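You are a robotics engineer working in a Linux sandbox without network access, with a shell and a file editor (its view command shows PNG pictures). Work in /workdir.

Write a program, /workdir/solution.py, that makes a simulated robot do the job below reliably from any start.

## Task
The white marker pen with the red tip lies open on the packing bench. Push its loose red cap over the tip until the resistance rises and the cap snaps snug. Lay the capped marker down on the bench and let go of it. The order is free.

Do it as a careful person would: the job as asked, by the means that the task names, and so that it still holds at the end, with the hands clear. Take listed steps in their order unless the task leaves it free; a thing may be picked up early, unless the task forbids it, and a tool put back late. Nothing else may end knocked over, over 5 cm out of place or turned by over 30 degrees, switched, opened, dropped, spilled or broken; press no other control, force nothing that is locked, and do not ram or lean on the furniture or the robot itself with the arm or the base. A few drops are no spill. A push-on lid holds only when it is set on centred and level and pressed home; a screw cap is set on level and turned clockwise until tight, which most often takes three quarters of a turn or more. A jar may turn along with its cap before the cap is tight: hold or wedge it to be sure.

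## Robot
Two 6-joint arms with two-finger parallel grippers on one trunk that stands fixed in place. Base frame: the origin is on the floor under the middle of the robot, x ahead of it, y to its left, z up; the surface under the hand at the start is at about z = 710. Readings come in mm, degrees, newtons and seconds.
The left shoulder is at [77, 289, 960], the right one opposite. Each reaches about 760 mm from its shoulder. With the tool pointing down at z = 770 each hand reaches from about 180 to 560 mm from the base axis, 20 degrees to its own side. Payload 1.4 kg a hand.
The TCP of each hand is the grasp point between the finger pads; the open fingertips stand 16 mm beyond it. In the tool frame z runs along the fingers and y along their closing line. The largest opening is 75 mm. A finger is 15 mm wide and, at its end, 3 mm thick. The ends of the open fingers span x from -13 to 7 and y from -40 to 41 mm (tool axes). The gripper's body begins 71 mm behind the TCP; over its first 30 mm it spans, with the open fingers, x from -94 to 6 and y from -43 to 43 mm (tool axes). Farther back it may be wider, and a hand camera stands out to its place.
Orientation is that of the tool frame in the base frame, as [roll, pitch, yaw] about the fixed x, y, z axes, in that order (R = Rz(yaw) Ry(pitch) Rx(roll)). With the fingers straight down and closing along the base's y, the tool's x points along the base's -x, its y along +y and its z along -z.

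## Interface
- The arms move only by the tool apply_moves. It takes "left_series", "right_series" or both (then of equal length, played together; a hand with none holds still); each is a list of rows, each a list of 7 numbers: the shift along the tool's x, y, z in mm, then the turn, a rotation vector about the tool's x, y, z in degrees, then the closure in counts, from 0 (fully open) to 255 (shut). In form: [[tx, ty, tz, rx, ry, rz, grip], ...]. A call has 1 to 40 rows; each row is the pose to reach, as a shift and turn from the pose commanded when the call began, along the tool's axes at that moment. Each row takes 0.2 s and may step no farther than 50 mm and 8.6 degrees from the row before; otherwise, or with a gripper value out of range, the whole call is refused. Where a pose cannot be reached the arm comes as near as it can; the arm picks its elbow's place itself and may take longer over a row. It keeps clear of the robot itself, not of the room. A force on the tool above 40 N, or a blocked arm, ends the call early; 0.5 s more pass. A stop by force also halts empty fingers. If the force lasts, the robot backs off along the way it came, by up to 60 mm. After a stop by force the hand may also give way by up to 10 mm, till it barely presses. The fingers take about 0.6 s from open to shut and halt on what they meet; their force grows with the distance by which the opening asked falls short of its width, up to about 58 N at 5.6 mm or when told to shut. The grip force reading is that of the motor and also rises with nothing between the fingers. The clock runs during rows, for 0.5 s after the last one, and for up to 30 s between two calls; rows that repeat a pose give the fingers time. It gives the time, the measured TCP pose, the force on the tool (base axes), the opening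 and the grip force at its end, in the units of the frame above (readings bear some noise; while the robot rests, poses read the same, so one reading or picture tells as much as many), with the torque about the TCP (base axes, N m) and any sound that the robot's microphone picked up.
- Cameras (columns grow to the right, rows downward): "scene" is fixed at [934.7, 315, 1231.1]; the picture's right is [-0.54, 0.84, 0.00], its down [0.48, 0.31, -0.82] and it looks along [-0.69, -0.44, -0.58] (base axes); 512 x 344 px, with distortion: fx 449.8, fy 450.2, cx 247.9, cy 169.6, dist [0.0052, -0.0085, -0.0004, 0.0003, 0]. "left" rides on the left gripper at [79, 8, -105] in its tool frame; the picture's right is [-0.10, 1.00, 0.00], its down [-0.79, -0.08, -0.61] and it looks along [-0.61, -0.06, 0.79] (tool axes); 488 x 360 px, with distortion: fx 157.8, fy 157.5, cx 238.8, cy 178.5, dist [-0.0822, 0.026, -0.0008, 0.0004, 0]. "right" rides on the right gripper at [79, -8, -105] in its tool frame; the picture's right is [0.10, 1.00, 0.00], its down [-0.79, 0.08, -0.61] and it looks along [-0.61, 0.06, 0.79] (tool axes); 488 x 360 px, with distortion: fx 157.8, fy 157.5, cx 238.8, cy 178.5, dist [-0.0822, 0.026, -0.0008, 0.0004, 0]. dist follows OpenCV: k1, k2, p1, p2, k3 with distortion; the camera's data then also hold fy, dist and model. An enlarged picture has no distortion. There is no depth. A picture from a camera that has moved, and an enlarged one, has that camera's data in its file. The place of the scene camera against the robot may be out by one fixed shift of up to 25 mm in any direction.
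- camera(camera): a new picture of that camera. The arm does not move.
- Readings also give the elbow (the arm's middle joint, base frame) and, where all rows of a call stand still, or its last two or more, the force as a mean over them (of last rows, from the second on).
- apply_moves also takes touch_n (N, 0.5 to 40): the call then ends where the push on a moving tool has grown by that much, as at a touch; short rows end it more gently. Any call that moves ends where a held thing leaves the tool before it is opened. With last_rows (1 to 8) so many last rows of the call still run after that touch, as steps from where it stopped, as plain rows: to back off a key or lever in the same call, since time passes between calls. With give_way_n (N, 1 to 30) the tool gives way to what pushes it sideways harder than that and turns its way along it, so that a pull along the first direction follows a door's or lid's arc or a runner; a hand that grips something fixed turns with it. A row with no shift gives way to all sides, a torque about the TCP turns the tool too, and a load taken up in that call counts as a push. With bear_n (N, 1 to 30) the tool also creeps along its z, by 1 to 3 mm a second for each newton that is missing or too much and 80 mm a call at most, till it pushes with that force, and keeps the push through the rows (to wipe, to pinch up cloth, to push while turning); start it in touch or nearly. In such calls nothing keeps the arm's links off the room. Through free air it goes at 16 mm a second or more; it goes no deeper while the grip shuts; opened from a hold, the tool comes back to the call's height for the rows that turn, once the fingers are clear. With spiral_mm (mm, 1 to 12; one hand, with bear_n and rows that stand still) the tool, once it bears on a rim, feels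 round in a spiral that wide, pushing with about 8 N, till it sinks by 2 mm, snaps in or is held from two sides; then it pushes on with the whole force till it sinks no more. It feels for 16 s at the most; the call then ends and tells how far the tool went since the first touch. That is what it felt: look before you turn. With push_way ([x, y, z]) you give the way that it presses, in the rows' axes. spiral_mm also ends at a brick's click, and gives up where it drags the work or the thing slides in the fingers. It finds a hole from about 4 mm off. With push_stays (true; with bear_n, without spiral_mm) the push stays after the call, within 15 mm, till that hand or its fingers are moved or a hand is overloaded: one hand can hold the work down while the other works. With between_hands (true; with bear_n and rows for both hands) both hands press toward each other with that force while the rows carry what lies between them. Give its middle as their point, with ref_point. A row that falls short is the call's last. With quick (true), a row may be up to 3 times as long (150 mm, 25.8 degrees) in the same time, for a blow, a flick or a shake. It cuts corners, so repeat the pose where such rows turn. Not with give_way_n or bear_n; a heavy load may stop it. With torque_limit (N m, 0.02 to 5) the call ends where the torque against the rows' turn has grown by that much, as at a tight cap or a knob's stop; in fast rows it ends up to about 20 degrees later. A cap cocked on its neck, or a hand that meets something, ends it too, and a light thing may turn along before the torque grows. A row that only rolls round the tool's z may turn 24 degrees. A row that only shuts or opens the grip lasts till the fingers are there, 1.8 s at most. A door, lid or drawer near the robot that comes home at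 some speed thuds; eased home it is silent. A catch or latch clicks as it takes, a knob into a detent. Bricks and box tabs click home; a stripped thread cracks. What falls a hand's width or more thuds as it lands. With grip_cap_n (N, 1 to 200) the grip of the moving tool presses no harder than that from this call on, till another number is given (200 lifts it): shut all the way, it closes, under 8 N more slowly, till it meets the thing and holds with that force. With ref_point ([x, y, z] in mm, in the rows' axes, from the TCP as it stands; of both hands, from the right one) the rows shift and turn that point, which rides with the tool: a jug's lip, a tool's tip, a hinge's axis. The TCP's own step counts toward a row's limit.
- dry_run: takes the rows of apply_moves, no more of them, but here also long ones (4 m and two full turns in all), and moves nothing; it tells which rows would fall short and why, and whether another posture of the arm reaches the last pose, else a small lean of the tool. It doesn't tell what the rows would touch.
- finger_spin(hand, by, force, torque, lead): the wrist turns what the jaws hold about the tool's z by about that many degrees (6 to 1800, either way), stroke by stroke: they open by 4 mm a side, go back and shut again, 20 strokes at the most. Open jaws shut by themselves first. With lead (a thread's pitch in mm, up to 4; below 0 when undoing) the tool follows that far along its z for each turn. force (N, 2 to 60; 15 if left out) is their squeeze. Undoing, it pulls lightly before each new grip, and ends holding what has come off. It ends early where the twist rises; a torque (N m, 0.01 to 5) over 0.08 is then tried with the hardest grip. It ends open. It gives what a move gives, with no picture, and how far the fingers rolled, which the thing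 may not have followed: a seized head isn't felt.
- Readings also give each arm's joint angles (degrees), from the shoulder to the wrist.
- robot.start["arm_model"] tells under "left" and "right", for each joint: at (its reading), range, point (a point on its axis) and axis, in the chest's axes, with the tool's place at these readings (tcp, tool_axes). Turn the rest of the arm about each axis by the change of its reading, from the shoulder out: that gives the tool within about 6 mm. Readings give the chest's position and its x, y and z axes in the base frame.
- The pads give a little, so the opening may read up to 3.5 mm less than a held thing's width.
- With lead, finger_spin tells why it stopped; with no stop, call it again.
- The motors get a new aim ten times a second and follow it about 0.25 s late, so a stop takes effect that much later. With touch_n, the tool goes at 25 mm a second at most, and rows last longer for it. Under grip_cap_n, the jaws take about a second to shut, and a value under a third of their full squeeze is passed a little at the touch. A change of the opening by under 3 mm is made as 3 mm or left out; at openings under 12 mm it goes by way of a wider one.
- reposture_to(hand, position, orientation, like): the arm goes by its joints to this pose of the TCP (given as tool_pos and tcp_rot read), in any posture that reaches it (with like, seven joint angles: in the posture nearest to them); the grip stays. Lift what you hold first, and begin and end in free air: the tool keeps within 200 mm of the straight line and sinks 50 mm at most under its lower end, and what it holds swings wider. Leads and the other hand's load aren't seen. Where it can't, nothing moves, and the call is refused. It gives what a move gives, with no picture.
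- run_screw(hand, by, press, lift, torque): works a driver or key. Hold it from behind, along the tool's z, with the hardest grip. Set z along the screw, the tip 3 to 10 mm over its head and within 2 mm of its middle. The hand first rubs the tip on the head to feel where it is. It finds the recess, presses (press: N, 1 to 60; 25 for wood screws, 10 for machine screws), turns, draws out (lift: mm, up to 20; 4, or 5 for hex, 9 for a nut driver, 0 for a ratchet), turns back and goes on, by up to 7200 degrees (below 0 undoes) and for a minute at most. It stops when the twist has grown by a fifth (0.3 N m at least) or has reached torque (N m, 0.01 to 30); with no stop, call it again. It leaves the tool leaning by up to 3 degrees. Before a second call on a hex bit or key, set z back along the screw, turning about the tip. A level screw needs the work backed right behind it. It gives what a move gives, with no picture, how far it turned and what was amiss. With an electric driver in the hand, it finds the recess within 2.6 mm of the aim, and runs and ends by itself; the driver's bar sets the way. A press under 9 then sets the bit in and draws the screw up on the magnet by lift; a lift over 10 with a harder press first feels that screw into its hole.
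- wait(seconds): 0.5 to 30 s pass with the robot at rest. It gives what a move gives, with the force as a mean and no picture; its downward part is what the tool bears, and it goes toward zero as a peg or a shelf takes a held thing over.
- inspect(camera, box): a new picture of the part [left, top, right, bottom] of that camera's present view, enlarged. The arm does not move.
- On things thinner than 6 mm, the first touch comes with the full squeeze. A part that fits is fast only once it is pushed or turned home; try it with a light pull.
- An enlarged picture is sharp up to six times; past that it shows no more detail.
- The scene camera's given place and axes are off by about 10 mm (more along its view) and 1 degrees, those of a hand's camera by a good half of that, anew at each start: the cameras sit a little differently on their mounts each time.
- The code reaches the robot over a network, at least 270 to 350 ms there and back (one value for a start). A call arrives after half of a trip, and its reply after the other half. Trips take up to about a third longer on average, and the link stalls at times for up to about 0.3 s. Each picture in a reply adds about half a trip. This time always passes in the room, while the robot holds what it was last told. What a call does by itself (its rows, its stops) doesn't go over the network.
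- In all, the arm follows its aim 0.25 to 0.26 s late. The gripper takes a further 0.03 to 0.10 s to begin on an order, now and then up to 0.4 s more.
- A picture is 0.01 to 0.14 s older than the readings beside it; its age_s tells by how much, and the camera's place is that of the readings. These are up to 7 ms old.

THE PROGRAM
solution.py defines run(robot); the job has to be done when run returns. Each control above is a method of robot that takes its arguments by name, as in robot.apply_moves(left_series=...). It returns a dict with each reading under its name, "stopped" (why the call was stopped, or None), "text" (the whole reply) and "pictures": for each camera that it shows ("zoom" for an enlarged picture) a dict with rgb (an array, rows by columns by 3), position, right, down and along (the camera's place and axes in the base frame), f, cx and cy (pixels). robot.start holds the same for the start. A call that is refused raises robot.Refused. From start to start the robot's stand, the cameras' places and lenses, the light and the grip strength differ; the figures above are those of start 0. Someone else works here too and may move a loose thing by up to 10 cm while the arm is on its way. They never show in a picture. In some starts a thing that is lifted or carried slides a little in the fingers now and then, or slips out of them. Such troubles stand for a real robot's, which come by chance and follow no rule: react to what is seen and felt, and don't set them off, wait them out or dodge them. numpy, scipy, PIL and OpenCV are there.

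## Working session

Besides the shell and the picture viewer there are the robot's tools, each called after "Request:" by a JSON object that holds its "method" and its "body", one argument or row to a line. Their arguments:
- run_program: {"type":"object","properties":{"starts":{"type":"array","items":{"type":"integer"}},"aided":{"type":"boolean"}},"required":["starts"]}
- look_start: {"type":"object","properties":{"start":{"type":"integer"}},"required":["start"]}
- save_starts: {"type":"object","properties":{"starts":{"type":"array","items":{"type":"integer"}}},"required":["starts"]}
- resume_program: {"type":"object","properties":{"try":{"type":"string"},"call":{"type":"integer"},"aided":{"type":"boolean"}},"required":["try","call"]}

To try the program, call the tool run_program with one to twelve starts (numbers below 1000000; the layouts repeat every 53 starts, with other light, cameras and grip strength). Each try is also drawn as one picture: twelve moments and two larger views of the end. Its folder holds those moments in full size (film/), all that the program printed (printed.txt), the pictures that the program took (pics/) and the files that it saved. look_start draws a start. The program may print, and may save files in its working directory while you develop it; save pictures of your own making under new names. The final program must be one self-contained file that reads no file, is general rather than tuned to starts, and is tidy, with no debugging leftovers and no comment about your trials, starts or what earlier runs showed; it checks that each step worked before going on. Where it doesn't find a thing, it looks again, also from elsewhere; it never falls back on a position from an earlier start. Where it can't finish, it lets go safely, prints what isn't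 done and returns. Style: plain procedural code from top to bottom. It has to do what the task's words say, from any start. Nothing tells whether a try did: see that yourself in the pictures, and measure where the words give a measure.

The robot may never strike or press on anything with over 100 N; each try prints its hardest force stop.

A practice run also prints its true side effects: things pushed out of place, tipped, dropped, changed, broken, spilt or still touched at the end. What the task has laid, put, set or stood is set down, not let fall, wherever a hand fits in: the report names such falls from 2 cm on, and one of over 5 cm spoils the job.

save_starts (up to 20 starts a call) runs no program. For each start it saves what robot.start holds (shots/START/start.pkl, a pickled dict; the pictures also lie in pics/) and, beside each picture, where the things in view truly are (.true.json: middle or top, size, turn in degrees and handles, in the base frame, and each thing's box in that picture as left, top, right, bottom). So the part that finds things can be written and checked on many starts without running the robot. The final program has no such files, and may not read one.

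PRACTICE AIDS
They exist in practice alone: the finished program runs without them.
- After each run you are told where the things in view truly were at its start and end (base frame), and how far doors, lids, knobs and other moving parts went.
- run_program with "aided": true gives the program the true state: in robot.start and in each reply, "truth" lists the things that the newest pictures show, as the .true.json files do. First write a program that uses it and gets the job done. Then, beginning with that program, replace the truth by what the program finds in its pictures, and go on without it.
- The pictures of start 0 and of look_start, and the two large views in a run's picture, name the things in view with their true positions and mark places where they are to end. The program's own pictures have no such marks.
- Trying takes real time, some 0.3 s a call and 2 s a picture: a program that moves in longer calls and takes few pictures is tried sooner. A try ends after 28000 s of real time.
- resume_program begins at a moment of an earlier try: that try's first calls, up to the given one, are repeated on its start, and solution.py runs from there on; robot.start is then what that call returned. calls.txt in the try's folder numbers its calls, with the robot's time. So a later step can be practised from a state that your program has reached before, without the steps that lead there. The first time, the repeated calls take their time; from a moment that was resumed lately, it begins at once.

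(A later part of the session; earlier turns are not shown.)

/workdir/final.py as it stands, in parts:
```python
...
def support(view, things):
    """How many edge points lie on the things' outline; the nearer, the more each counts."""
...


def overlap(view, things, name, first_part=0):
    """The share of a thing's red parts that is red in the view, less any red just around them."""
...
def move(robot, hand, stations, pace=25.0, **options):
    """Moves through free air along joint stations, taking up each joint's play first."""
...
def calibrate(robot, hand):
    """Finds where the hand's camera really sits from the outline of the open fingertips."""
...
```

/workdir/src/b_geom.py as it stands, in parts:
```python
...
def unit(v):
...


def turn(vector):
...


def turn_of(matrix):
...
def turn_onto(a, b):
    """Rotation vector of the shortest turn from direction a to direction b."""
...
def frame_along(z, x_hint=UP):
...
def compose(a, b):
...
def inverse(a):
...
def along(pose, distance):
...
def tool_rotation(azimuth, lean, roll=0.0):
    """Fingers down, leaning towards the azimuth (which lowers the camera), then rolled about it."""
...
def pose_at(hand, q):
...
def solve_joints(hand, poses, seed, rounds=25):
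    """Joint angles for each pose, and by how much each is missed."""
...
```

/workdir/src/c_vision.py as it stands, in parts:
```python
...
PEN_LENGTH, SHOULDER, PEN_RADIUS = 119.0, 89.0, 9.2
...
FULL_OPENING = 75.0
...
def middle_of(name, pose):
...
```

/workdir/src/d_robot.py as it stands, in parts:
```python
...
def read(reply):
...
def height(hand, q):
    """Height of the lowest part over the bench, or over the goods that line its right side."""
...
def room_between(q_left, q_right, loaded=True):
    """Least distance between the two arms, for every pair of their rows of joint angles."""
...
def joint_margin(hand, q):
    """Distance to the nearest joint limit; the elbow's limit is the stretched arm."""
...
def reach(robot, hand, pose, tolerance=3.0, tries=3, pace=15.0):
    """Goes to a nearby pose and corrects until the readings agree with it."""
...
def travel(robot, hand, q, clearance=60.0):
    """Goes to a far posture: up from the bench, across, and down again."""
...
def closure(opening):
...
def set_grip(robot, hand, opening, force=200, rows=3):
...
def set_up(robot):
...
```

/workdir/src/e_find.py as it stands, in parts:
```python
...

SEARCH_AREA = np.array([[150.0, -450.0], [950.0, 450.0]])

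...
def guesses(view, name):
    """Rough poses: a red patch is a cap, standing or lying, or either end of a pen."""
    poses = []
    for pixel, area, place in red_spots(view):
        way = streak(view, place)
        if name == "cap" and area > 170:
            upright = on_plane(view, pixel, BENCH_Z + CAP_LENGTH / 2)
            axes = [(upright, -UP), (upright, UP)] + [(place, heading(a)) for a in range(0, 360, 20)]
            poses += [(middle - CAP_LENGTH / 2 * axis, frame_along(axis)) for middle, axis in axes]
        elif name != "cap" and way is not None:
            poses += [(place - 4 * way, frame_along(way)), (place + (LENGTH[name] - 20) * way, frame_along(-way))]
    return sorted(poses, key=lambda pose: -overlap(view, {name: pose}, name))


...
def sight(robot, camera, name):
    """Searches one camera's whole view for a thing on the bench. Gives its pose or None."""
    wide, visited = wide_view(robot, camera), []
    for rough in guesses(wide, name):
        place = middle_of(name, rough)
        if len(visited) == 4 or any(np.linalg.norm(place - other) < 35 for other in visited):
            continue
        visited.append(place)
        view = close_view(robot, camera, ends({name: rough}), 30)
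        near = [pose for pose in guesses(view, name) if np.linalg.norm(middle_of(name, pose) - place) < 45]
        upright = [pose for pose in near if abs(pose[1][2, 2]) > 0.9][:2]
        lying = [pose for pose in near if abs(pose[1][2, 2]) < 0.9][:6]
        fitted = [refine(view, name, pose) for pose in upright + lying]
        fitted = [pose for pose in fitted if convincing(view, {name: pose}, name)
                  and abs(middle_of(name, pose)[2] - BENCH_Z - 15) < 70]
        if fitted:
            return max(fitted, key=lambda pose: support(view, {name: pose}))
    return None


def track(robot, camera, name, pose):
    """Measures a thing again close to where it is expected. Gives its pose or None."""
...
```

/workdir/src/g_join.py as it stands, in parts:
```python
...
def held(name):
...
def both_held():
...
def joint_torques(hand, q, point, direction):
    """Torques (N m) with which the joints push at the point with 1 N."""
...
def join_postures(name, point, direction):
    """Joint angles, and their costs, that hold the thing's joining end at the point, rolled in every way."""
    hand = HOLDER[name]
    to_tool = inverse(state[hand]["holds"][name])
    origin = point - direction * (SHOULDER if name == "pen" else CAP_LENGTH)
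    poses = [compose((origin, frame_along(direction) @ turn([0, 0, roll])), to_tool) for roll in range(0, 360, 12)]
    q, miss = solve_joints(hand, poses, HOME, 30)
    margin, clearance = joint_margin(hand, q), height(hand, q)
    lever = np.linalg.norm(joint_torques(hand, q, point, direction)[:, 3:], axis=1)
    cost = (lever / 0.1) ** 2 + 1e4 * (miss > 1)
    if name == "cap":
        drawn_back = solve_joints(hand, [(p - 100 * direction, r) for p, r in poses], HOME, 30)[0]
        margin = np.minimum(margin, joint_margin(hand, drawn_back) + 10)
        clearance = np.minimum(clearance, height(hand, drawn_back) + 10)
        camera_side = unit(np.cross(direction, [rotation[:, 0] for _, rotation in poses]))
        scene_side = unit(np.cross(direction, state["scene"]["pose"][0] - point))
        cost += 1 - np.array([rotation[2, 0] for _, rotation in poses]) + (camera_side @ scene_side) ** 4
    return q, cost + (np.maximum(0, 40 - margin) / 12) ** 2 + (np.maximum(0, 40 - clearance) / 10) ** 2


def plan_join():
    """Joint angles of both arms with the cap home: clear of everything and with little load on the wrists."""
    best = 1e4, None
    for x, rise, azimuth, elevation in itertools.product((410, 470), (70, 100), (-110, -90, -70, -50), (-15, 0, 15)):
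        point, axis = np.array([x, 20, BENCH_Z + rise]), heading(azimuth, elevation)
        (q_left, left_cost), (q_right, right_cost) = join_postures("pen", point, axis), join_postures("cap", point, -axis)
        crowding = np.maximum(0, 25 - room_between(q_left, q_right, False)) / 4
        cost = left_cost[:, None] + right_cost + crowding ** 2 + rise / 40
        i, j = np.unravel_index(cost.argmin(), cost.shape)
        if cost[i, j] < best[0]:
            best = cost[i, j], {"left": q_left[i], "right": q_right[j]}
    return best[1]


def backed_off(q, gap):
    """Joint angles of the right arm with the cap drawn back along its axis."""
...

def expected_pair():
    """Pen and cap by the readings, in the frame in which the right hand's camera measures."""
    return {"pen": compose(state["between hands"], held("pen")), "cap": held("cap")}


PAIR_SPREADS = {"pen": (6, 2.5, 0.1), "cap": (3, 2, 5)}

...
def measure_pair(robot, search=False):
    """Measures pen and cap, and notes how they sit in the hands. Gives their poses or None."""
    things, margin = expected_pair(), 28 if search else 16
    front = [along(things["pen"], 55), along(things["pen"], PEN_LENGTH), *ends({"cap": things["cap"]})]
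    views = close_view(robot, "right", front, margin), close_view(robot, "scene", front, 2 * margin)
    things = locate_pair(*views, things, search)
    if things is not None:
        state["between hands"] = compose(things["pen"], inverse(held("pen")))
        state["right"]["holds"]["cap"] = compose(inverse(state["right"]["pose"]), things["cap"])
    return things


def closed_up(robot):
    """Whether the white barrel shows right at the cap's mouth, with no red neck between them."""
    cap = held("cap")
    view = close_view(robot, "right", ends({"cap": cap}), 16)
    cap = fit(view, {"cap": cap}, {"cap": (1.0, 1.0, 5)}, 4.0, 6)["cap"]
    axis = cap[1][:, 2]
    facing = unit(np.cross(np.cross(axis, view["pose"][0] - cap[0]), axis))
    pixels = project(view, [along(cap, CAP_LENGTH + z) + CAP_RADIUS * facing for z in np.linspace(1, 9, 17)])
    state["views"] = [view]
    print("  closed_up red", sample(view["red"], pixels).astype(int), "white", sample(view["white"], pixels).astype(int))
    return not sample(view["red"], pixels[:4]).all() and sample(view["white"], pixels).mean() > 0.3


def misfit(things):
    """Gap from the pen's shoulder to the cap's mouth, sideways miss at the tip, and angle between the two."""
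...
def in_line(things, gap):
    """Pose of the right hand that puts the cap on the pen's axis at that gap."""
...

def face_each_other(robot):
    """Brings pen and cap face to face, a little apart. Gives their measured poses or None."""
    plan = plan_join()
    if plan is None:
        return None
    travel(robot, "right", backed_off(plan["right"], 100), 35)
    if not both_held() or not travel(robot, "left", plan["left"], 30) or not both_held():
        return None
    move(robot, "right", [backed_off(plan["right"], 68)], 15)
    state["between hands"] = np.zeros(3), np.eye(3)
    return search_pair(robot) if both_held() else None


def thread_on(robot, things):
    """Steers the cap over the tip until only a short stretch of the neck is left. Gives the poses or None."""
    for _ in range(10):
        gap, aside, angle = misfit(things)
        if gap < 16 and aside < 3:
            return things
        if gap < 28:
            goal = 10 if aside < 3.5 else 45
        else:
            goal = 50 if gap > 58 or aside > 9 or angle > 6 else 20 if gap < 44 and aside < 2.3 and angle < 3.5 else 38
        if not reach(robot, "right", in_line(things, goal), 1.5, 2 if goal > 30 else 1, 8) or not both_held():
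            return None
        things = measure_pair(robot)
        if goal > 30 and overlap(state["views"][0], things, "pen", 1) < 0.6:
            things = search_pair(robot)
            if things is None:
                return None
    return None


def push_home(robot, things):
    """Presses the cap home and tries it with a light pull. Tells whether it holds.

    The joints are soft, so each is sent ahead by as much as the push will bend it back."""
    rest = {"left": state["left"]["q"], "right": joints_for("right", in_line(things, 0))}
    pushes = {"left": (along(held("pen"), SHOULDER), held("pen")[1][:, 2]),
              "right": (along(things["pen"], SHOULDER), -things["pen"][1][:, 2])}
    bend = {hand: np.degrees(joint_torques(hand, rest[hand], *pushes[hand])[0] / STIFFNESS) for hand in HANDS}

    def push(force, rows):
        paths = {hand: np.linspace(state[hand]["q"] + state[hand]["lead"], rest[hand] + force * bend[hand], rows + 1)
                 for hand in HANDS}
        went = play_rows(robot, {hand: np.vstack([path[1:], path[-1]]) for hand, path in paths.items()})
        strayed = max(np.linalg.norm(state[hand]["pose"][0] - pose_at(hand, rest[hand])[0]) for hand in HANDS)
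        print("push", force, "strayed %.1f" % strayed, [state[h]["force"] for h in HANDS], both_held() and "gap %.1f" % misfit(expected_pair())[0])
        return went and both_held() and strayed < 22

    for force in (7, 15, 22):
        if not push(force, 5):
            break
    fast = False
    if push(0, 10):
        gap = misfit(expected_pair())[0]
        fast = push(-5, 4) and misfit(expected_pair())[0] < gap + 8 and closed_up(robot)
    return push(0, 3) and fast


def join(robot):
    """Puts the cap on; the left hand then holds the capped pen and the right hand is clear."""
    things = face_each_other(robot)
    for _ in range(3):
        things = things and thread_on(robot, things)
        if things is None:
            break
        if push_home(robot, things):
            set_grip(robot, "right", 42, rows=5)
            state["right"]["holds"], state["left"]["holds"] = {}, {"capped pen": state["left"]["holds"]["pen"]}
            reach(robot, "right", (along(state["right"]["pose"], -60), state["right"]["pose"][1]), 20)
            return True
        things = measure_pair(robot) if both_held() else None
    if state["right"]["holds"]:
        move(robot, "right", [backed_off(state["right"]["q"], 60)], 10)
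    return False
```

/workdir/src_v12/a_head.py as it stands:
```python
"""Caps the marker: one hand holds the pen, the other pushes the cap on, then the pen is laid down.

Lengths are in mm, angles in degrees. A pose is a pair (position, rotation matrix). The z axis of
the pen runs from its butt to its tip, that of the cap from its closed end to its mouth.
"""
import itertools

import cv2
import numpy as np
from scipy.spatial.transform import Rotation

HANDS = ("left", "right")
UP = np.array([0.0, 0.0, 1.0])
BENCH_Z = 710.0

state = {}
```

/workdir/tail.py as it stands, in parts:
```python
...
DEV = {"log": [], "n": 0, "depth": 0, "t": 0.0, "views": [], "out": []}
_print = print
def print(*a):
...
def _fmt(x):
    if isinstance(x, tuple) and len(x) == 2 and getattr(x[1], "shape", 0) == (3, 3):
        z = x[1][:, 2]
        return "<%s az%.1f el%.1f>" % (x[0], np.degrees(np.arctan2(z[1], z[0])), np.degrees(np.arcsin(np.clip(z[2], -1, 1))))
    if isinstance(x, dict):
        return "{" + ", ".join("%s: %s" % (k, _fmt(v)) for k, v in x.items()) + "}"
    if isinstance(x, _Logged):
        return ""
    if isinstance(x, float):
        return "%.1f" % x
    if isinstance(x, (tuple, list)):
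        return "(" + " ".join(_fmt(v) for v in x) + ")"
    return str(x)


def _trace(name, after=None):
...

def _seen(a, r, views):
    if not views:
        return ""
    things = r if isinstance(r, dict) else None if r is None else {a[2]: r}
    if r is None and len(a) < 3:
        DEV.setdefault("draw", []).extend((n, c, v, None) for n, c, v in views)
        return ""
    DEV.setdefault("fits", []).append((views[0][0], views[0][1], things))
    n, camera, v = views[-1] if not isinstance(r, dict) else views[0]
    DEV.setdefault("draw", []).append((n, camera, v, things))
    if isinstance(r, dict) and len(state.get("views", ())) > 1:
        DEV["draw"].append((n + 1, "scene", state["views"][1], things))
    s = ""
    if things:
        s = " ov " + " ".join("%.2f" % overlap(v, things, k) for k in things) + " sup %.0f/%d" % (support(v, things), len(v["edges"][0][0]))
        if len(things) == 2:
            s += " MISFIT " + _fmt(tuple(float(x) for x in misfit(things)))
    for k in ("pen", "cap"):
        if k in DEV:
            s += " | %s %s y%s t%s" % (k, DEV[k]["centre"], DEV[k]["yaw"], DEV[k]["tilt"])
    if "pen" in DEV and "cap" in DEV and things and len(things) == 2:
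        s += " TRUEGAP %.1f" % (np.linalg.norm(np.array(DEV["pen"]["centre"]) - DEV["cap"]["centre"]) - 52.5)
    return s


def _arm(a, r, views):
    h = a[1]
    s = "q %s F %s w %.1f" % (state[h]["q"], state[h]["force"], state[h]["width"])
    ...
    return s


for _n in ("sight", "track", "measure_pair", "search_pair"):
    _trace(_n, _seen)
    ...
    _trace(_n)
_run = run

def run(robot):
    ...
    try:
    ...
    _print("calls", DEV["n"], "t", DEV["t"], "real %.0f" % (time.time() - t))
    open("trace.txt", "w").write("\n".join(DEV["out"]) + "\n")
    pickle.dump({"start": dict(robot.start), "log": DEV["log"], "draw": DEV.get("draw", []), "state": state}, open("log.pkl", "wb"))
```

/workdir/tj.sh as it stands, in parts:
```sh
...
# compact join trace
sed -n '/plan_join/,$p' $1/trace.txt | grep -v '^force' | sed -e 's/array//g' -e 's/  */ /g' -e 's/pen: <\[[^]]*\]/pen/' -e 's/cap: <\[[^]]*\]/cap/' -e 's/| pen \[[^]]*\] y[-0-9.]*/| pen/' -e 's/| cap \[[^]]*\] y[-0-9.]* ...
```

```bash
cd /workdir && cat > src/f_pick.py <<'E'


# ---------------------------------------------------------------- picking up and putting down

HOLDER = {"pen": "left", "capped pen": "left", "cap": "right"}
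SIDE = {"left": 1, "right": -1}
SQUEEZE = {"pen": 200, "capped pen": 200, "cap": 40}
GRIP_AT = {"pen": 48.0, "capped pen": 55.0, "cap": 14.0}
HOME = np.array([25.0, 50.0, 90.0, 0.0, 90.0, 0.0])
EASY_REACH = np.array([420.0, 0.0, BENCH_Z])

# Ways to grip a lying thing: turn of the hand from the thing's heading, lean, and cost.
PEN_WAYS = ((0, 46, 0), (0, 38, 1), (0, 30, 4), (0, 12, 25), (180, -25, 15), (180, -5, 30))
CAP_WAYS = ((180, -25, 0), (180, -12, 2), (180, 0, 5), (180, 12, 9), (0, 8, 14), (0, 0, 16))
ANY_WAY = tuple((about, lean, 0) for about in (0, 180) for lean in (46, 30, 12, -10))
WAYS = {"pen": PEN_WAYS, "capped pen": ANY_WAY, "cap": CAP_WAYS}


def posture(hand, pose):
    return solve_joints(hand, [pose], HOME, 40)[0][0]


def above(pose, rise):
    return pose[0] + rise * UP, pose[1]


def drawn_in(pose, distance):
    return pose[0] + distance * unit((EASY_REACH - pose[0]) * [1, 1, 0]), pose[1]


def park(robot, hand):
    """Takes the hand aside; it stays low over the bench if it holds something."""
    x, y, z = (390, 140, 70) if state[hand]["holds"] else (300, 270, 220)
    q = posture(hand, (np.array([x, y * SIDE[hand], BENCH_Z + z]), tool_rotation(-20 * SIDE[hand], 20)))
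    return np.abs(q - state[hand]["q"]).max() < 4 or travel(robot, hand, q, 35 if state[hand]["holds"] else 70)


def stands(pose):
    return bool(abs(pose[1][2, 2]) > 0.7)


def opening_for(rotation, pose):
    return float(np.clip(20 + 65 * abs(rotation[:, 1] @ pose[1][:, 2]), 54, FULL_OPENING))


def standing_grasps(pose):
    """Tool poses that would grip the standing cap near its top, each with a cost."""
    level = turn(turn_onto(-UP, pose[1][:, 2]))
    options = []
    for azimuth, lean in itertools.product(range(-40, 121, 10), (15, 22, 30, 38)):
        rotation = level @ tool_rotation(azimuth, lean)
        on_clip = abs(rotation[:, 1] @ pose[1][:, 0])
        cost = ((lean - 22) / 8) ** 2 + ((azimuth - 35) / 40) ** 2 + 6 * max(0, on_clip - 0.5)
        options.append(((along(pose, GRIP_AT["cap"]) - rotation @ [-3, 0, 0], rotation), cost))
    return options


def lying_grasps(name, pose, ways):
    """Tool poses that would grip a lying thing, each with a cost. It turns into line as the fingers shut."""
    axis = pose[1][:, 2]
    level = turn(turn_onto(unit(axis * [1, 1, 0]), axis))
    forwards = np.degrees(np.arctan2(axis[1], axis[0]))
    skews = range(-30, 31, 10) if name == "cap" else range(-55, 56, 5)
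    options = []
    for (about, lean, cost), skew, roll in itertools.product(ways, skews, (-12, -6, 0, 6, 12)):
        rotation = level @ tool_rotation(forwards + about + skew, lean, roll)
        sink = PEN_RADIUS - 0.35 * opening_for(rotation, pose) * abs(np.sin(np.radians(roll)))
        point = along(pose, GRIP_AT[name] + 5 * (name == "cap")) - sink * level @ UP
        fingertip = [np.clip(lean / 3, -5, 5.5), 0, 16]
        options.append(((point - rotation @ fingertip, rotation), cost + (skew / 15) ** 2 + (roll / 6) ** 2))
    return options


def best_grasp(hand, name, pose, ways, like=None):
    """The best reachable grasp, close to an earlier choice if one is given; None if there is none."""
    poses, costs = zip(*(standing_grasps(pose) if stands(pose) else lying_grasps(name, pose, ways)))
    if like is not None:
        turns = np.linalg.norm(turn_of(np.array([rotation for _, rotation in poses]) @ like[1].T), axis=1)
        costs = np.array(costs) + (turns / 5) ** 2 + 1e4 * (turns > 30)
    q, miss = solve_joints(hand, poses, HOME, 40)
    margin = joint_margin(hand, q)
    costs = costs + (np.maximum(0, 42 - margin) / 9) ** 2 + 1e4 * ((miss > 1) | (margin < 8))
    return poses[costs.argmin()] if costs.min() < 1e4 else None


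def find(robot, name, hand):
    """Looks for a thing with every camera, then again with the free hand over other parts of the bench."""
    for camera in ("scene", *HANDS):
        pose = sight(robot, camera, name)
        if pose is not None:
            return pose
    for x, y in ((380, 60), (520, 60), (280, 40), (300, 270)):
        travel(robot, hand, posture(hand, (np.array([x, y * SIDE[hand], BENCH_Z + 200]), tool_rotation(0, 25))))
        for camera in (hand, "scene"):
            pose = sight(robot, camera, name)
            if pose is not None:
                return pose
    return None


def look_closer(robot, hand, name, pose, ways):
    """Hovers over the thing, or as near as the hand gets, and measures it from there. Gives its pose or None."""
    for _ in range(4):
        nearest = (best_grasp(hand, name, drawn_in(pose, distance), ways) for distance in range(0, 300, 40))
        grasp = next((grasp for grasp in nearest if grasp is not None), None)
        if grasp is None:
            break
        state[hand]["grip"] = closure(opening_for(grasp[1], pose))
        travel(robot, hand, posture(hand, above((along(grasp, -40), grasp[1]), 65)), 60)
        expected, pose = pose, sight(robot, hand, name)
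        if pose is None or (np.linalg.norm((middle_of(name, pose) - middle_of(name, expected))[:2]) < 55
                            and pose[1][:, 2] @ expected[1][:, 2] > 0.8):
            break
    return pose


def descend(robot, hand, name, pose, grasp, ways):
    """Comes down around the thing, measuring it on the way. Gives its last pose or None."""
    for rise in (55, 25) + (0,) * stands(pose):
        state[hand]["grip"] = closure(opening_for(grasp[1], pose))
        pose = track(robot, hand, name, pose) if reach(robot, hand, above(grasp, rise), 4.0, 2) else None
        grasp = pose and best_grasp(hand, name, pose, ways, grasp)
        if grasp is None:
            return None
    return pose if reach(robot, hand, grasp, 2.5, 2, 8) else None


def gripping(hand):
    """Whether the fingers are shut on something as thick as the marker; if not, the hand holds nothing."""
    if not 13 < state[hand]["width"] < 23:
        state[hand]["holds"] = {}
    return 13 < state[hand]["width"] < 23


def pick_up(robot, hand, name, ways):
    """Finds a thing, grips it and lifts it. Tells how that ended: "held", "missed" or "out of reach"."""
    arm = state[hand]
    pose = find(robot, name, hand)
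    pose = pose and look_closer(robot, hand, name, pose, ways)
    if pose is None:
        return "missed"
    grasp = best_grasp(hand, name, pose, ways)
    if grasp is None:
        return "out of reach"
    pose = descend(robot, hand, name, pose, grasp, ways)
    if pose is None:
        return "missed"
    set_grip(robot, hand, 0, SQUEEZE[name], 8)
    if gripping(hand):
        position, rotation = compose(inverse(arm["pose"]), pose)
        axis = unit(rotation[:, 2] * [1, 0, 1])
        between_fingers = (position + GRIP_AT[name] * rotation[:, 2]) * [1, 0, 1]
        arm["holds"] = {name: (between_fingers - GRIP_AT[name] * axis, frame_along(axis, rotation[:, 0]))}
        arm["set down at"] = arm["pose"]
        reach(robot, hand, above(arm["pose"], 30), 10)
    if gripping(hand):
        return "held"
    release(robot, hand)
    return "missed"


def release(robot, hand):
    """Opens the fingers and lifts the hand clear."""
    set_grip(robot, hand, 42, rows=5)
    state[hand]["holds"] = {}
    reach(robot, hand, above(state[hand]["pose"], 70), 20)


def set_down(robot, hand):
    """Lowers what the hand holds onto the bench, lets go and parks. Tells whether it was held to the end."""
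    arm = state[hand]
    travel(robot, hand, posture(hand, above(arm["set down at"], 22)), 20)
    if gripping(hand):
        reach(robot, hand, above(arm["set down at"], 1), 3.0, 3, 5)
    laid = gripping(hand) and arm["pose"][0][2] < arm["set down at"][0][2] + 12
    release(robot, hand)
    park(robot, hand)
    return laid


def empty_hands(robot):
    """Sets down whatever is held and parks both hands."""
    for hand in ("right", "left"):
        gripping(hand)
        park(robot, hand)
    for hand in HANDS:
        if gripping(hand):
            set_down(robot, hand)


def fetch(robot, name):
    """Gets a thing into its hand. One that lies out of reach is only brought closer, by whichever hand can."""
    outcome = pick_up(robot, HOLDER[name], name, WAYS[name])
    if outcome == "held":
        return
    park(robot, HOLDER[name])
    if outcome == "out of reach":
        empty_hands(robot)
        for hand in ("right", "left"):
            if pick_up(robot, hand, name, ANY_WAY) == "held":
                state[hand]["set down at"] = drawn_in(state[hand]["set down at"], 75)
                set_down(robot, hand)
                return
            park(robot, hand)
E
python3 - <<'E'
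s=open('/workdir/src/g_join.py').read()
old=s[s.index('def expected_pair('):s.index('PAIR_SPREADS =')]
s=s.replace(old,'''def held_pair():
    return {name: held(name) for name in ("pen", "cap")}


''')
s=s.replace('''    if things is not None:
        state["between hands"] = compose(things["pen"], inverse(held("pen")))
        state["right"]["holds"]["cap"] = compose(inverse(state["right"]["pose"]), things["cap"])
    return things
''','''    for name, pose in (things or {}).items():
        state[HOLDER[name]]["holds"][name] = compose(inverse(state[HOLDER[name]]["pose"]), pose)
    return things
''')
s=s.replace('expected_pair()','held_pair()')
s=s.replace('''    return q, cost + (np.maximum(0, 40 - margin) / 12) ** 2 + (np.maximum(0, 40 - clearance) / 10) ** 2''','''    return q, cost + (np.maximum(0, 40 - margin) / 12) ** 2 + (np.maximum(0, 45 - clearance) / 8) ** 2''')
s=s.replace("clearance = np.minimum(clearance, height(hand, drawn_back) + 10)","clearance = np.minimum(clearance, height(hand, drawn_back)) - 25")
s=s.replace("itertools.product((410, 470), (70, 100), (-110, -90, -70, -50), (-15, 0, 15))","itertools.product((410, 470), (90, 130), (-110, -90, -70, -50), (-15, 0, 15))")
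open('/workdir/src/g_join.py','w').write(s)
E
cat > t16.py <<'E'
exec(open('/workdir/dev.py').read())
import sys
def hold(name,ang,z):
    ax=np.array([np.sin(np.radians(ang)),0,np.cos(np.radians(ang))]); return {name:(np.array([0,0,z])-(GRIP_AT[name])*ax,frame_along(ax))}
def pk(hand): return posture(hand,(np.array([390,140*SIDE[hand],BENCH_Z+70]),tool_rotation(-20*SIDE[hand],20)))
for s,pa,ca in ((0,-44,22),(1,-44,22),(11,-44,22),(3,-44,22),(0,-60,22),(0,-78,22),(0,65,22),(0,85,22),(0,-44,65),(0,-44,90),(0,-44,102),(0,-44,-82),(0,65,90)):
    D=pickle.load(open(f'shots/{s}/start.pkl','rb'))
    class R: start=D
    set_up(R); state['left']['holds']=hold('pen',pa,8); state['right']['holds']=hold('cap',ca,0 if ca==22 else 8)
    t=time.time(); p=plan_join(); t=time.time()-t
    if p is None: print(s,pa,ca,None); continue
    pen=compose(pose_at('left',p['left']),state['left']['holds']['pen']); a=pen[1][:,2]; pt=along(pen,SHOULDER)
    b=backed_off(p['right'],100)
    pick=posture('left',(np.array([600,10,750.]),tool_rotation(-80,46)))
    lev=[np.abs(joint_torques(h,p[h],pt,a)[0,3:]).max() for h in HANDS]
    cam=compose(pose_at('right',p['right']),state['right']['mount'])[0]
    print(s,pa,ca,'pt',pt.round(),'az %.0f el %.0f'%(np.degrees(np.arctan2(a[1],a[0])),np.degrees(np.arcsin(a[2]))),'L',p['left'].round(),'R',p['right'].round(),'h %.0f %.0f'%(height('left',p['left'])[0],height('right',np.array([p['right'],b])).min()),'room %.0f'%room_between(p['left'],p['right'],False)[0,0],
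      'Lfirst %.0f %.0f'%(room_between(np.linspace(pick,p['left'],20),pk('right')).min(),room_between(p['left'],np.linspace(pk('right'),b,20)).min()),'Rfirst %.0f'%room_between(np.linspace(pick,p['left'],20),b).min(),'lev',np.round(lev,2),'x %.2f'%abs(unit(np.cross(a,cam-pt))@unit(pt-state['scene']['pose'][0])))
E
python3 t16.py | sed 's/  */ /g; s/\. / /g; s/\.\]/]/g'
```

```text
0 -44 22 pt [410 20 840] az -70 el 15 L [ 19 25 130 -17 40 -27] R [19 49 90 35 37 83] h 87 93 room 48 Lfirst 69 59 Rfirst 56 lev [0.13 0.02] x 0.95
1 -44 22 pt [410 20 840] az -70 el 15 L [ 19 25 130 -17 40 -27] R [19 47 94 25 36 78] h 87 92 room 48 Lfirst 69 58 Rfirst 56 lev [0.13 0.02] x 0.49
11 -44 22 pt [410 20 840] az -70 el 15 L [ 19 25 130 -17 40 -27] R [19 49 90 35 37 83] h 87 93 room 48 Lfirst 69 59 Rfirst 56 lev [0.13 0.02] x 0.77
3 -44 22 pt [410 20 840] az -70 el 15 L [ 19 25 130 -17 40 -27] R [19 49 90 35 37 83] h 87 93 room 48 Lfirst 69 59 Rfirst 56 lev [0.13 0.02] x 0.54
0 -60 22 pt [410 20 840] az -70 el 15 L [ 20 34 104 28 41 -40] R [19 49 90 35 37 83] h 100 93 room 45 Lfirst 69 59 Rfirst 56 lev [0.14 0.02] x 0.95
0 -78 22 pt [410 20 840] az -70 el 15 L [ 57 31 134 -36 138 -36] R [19 49 90 35 37 83] h 100 93 room 32 Lfirst 5 59 Rfirst 0 lev [0.16 0.02] x 0.95
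0 65 22 pt [470 20 840] az -110 el 15 L [12 51 82 40 49 84] R [ 24 41 131 -59 68 92] h 100 80 room 47 Lfirst 79 61 Rfirst 67 lev [0.14 0.02] x 0.82
0 85 22 pt [470 20 840] az -110 el 15 L [18 43 85 40 70 91] R [ 24 41 131 -59 68 92] h 100 80 room 46 Lfirst 78 61 Rfirst 66 lev [0.17 0.02] x 0.82
0 -44 65 pt [410 20 800] az -50 el -0 L [ 16 37 122 -13 34 6] R [23 46 93 25 59 72] h 80 81 room 54 Lfirst 98 61 Rfirst 32 lev [0.14 0.13] x 0.98
0 -44 90 pt [470 20 800] az -50 el -0 L [ 14 45 104 -1 33 3] R [ 27 40 103 1 83 80] h 80 81 room 52 Lfirst 112 58 Rfirst 29 lev [0.13 0.17] x 0.99
0 -44 102 pt [410 20 800] az -50 el 15 L [ 17 39 136 -48 37 7] R [ 42 30 132 -33 114 80] h 43 83 room 51 Lfirst 95 64 Rfirst 45 lev [0.14 0.18] x 0.90
0 -44 -82 pt [410 20 800] az -70 el 15 L [ 19 33 131 -26 40 -27] R [ 54 39 132 -45 118 -84] h 47 82 room 25 Lfirst 91 58 Rfirst 56 lev [0.13 0.18] x 0.95
0 65 90 pt [470 20 840] az -50 el -15 L [ 51 38 136 -56 155 105] R [23 46 81 33 70 80] h 109 85 room 46 Lfirst 11 13 Rfirst 4 lev [0.13 0.17] x 0.99
```

```bash
cd /workdir && python3 - <<'E'
s=open('/workdir/src/g_join.py').read()
s=s.replace("(410, 470), (90, 130),","(410, 470), (100, 130),").replace("crowding ** 2 + rise / 40","crowding ** 2 + rise / 20")
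s=s.replace("height(hand, drawn_back)) - 25","height(hand, drawn_back)) - 15")
old=s[s.index('def face_each_other('):s.index('def push_home(')]
new='''def face_each_other(robot):
    """Brings pen and cap face to face, a little apart. Gives their measured poses or None."""
    plan = plan_join()
    if plan is None or not park(robot, "right"):
        return None
    for hand, q in (("left", plan["left"]), ("right", backed_off(plan["right"], 100))):
        if not both_held() or not travel(robot, hand, q, 30):
            return None
    move(robot, "right", [backed_off(plan["right"], 66)], 15)
    return measure_pair(robot, search=True) if both_held() else None


def next_gap(gap, aside, angle):
    """The gap to aim for: a step closer if the cap is well enough in line, else back in front of the tip."""
    if gap > 60 or aside > (9 if gap > 44 else 4.5) or angle > (6 if gap > 44 else 4.5):
        return 50
    return 37 if gap > 44 else 13 if gap > 26 else 8


def thread_on(robot, things):
    """Steers the cap over the tip until only a short stretch of the neck is left. Gives the poses or None."""
    goal = last_gap = np.inf
    for _ in range(14):
        gap, aside, angle = misfit(things)
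        if gap < 17 and aside < 5:
            return things
        caught = goal < 30 and gap > last_gap - 3
        goal, last_gap = 50 if caught else next_gap(gap, aside, angle), gap
        pose = in_line(things, goal)
        q, miss = solve_joints("right", [pose], state["right"]["q"])
        if miss[0] > 2 or height("right", q)[0] < 15 or room_between(state["left"]["q"], q, False).min() < 0:
            return None
        if not move(robot, "right", [q[0]], 8) or not both_held():
            return None
        things = measure_pair(robot) or (measure_pair(robot, search=True) if goal > 30 else None)
        if things is None:
            return None
    return None


'''
s=s.replace(old,new)
old=s[s.index('def join(robot):'):]
new='''def join(robot):
    """Puts the cap on; the left hand then holds the capped pen and the right hand is clear."""
    things = face_each_other(robot)
    facing = things is not None
    for _ in range(3):
        things = things and thread_on(robot, things)
        if things is None:
            break
        if push_home(robot, things):
            set_grip(robot, "right", 42, rows=5)
            state["right"]["holds"], state["left"]["holds"] = {}, {"capped pen": state["left"]["holds"]["pen"]}
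            reach(robot, "right", (along(state["right"]["pose"], -60), state["right"]["pose"][1]), 20)
            return True
        things = measure_pair(robot) if both_held() else None
    if facing and gripping("right"):
        move(robot, "right", [backed_off(state["right"]["q"], 70)], 10)
    return False
'''
s=s.replace(old,new)
s=s.replace('''state["views"] = [view]
''','''state["views"] = [(view, {"cap": cap})]
''')
open('/workdir/src/g_join.py','w').write(s)

s=open('/workdir/src/e_find.py').read()
s=s.replace("[[150.0, -450.0], [950.0, 450.0]]","[[150.0, -290.0], [950.0, 400.0]]")
s=s.replace("axes = [(upright, -UP), (upright, UP)] + [","axes = [(upright, -UP)] + [")
s=s.replace("if abs(pose[1][2, 2]) > 0.9][:2]","if abs(pose[1][2, 2]) > 0.9][:1]")
open('/workdir/src/e_find.py','w').write(s)
E
cat > src/h_run.py <<'E'


# ---------------------------------------------------------------- the job

def take_both(robot):
    """Gets the cap into the right hand and the pen into the left. Tells whether both are held."""
    if not gripping("right"):
        empty_hands(robot)
        fetch(robot, "cap")
    if gripping("right") and not gripping("left"):
        park(robot, "right")
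        if gripping("right"):
            fetch(robot, "pen")
    return both_held()


def lay_down(robot):
    """Lays the capped marker on the bench; one that has slipped away is picked up again for that."""
    park(robot, "right")
    if not gripping("left"):
        park(robot, "left")
        fetch(robot, "capped pen")
    return gripping("left") and set_down(robot, "left")


def run(robot):
    set_up(robot)
    for hand in HANDS:
        if not calibrate(robot, hand):
            park(robot, hand)
            calibrate(robot, hand)
    capped = laid = False
    for _ in range(ATTEMPTS):
        try:
            capped = capped or (take_both(robot) and join(robot))
            laid = capped and lay_down(robot)
            if laid and find(robot, "capped pen", "left") is not None:
                print("Done: the marker is capped and lies on the bench.")
                return
            if capped and not gripping("left") and sight(robot, "scene", "capped pen") is None:
                capped = sight(robot, "scene", "pen") is None
        except robot.Refused as refusal:
            print("A move was refused:", refusal)
    empty_hands(robot)
    print("Not done:", "the capped marker isn't seen lying on the bench." if capped else "the cap isn't on the marker.")
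E
sed -i 's/^BENCH_Z = 710.0$/BENCH_Z = 710.0\nATTEMPTS = 10/' src/a_head.py
python3 - <<'E'
s=open('/workdir/tail.py').read()
old=s[s.index('def _seen('):s.index('def _arm(')]
new='''def _truth():
    s = ""
    for k in ("pen", "cap"):
        if k in DEV:
            s += " | %s %s y%s t%s" % (k, DEV[k]["centre"], DEV[k]["yaw"], DEV[k]["tilt"])
    return s


def _gap():
    return " TRUEGAP %.1f" % (np.linalg.norm(np.array(DEV["pen"]["centre"]) - DEV["cap"]["centre"]) - 52.5) if "pen" in DEV and "cap" in DEV else ""


def _seen(a, r, views):
    if not views:
        return ""
    n, camera, v = views[-1]
    things = None if r is None else {a[2]: r}
    DEV.setdefault("draw", []).append((n, camera, v, things))
    return (" ov %.2f sup %.0f/%d" % (overlap(v, things, a[2]), support(v, things), len(v["edges"][0][0])) if things else "") + _truth()


def _pair(a, r, views):
    got = state.pop("views", None)
    s = ""
    for i, (n, camera, v) in enumerate(views):
        v, things = got[i] if got else (v, None)
        DEV.setdefault("draw", []).append((n, camera, v, things))
        if things and len(things) == 2:
            s += " ov %.2f %.2f" % (overlap(v, things, "pen", 1), overlap(v, things, "cap"))
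    if isinstance(r, dict):
        s += " MISFIT " + _fmt(tuple(float(x) for x in misfit(r))) + (" 1view" if r is got[0][1] else "")
        s += " inhand " + " ".join("%s %.0f" % (along(state[HOLDER[k]]["holds"][k], GRIP_AT[k]), np.degrees(np.arctan2(*state[HOLDER[k]]["holds"][k][1][[0, 2], 2]))) for k in r)
        s += " F %s" % state["right"]["force"]
    return s + _gap()


'''
s=s.replace(old,new)
old=s[s.index('for _n in ("sight"'):s.index('_run = run')]
new='''for _n in ("sight", "track"):
    _trace(_n, _seen)
for _n in ("measure_pair", "closed_up"):
    _trace(_n, _pair)
for _n in ("reach", "travel", "set_grip"):
    _trace(_n, _arm)
for _n in ("calibrate", "pick_up", "plan_join", "join", "set_down", "push_home", "thread_on"):
    _trace(_n)
'''
s=s.replace(old,new)
s=s.replace('''    if isinstance(x, dict):
        return "{"''','''    if isinstance(x, dict) and "pen" in x:
        return " ".join(_fmt(v).split("] ")[-1][:-1] for v in x.values())
    if isinstance(x, dict):
        return "{"''')
s=s.replace('''    open("trace.txt"''','''    _print("steps:", " ".join(("%s:%s" % (l.split()[2] + ("/" + l.split()[4] if "pick_up" in l else ""), l.split("->")[1].strip()[:6])) for l in DEV["out"] if any(" %s " % k in l for k in ("pick_up", "join", "set_down", "push_home"))), "measures", sum(" measure_pair " in l for l in DEV["out"]))
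    open("trace.txt"''')
open('/workdir/tail.py','w').write(s)
E
cat > tc.sh <<'E'
#!/bin/sh
# compact trace: tc.sh dir from to
awk -v a=$2 -v b=$3 '{ if (match($0,/\[[0-9]+ t/)) n=substr($0,RSTART+1,RLENGTH-3)+0; if (n>=a && n<=b) print }' $1/trace.txt | sed -e 's/array//g' -e 's/  */ /g' -e 's/measure_pair  *->/M/' -e 's/-> True//' -e 's/\[ /[/g' | cut -c1-${4:-200}
E
./build.sh && python3 -m pyflakes final.py; grep -n "state\[.views\|print(" src/*.py | cut -c1-100
```

```text
src/g_join.py:112:    state["views"] = [(near, things), (far, far_things)]
src/g_join.py:139:    state["views"] = [(view, {"cap": cap})]
src/g_join.py:140:    print("  closed_up red", sample(view["red"], pixels).astype(int), "white", sam
src/g_join.py:213:        print("push", force, "strayed %.1f" % strayed, [state[h]["force"] for h in
src/h_run.py:38:                print("Done: the marker is capped and lies on the bench.")
src/h_run.py:43:            print("A move was refused:", refusal)
src/h_run.py:45:    print("Not done:", "the capped marker isn't seen lying on the bench." if capped 
python3.13: No module named pyflakes
```

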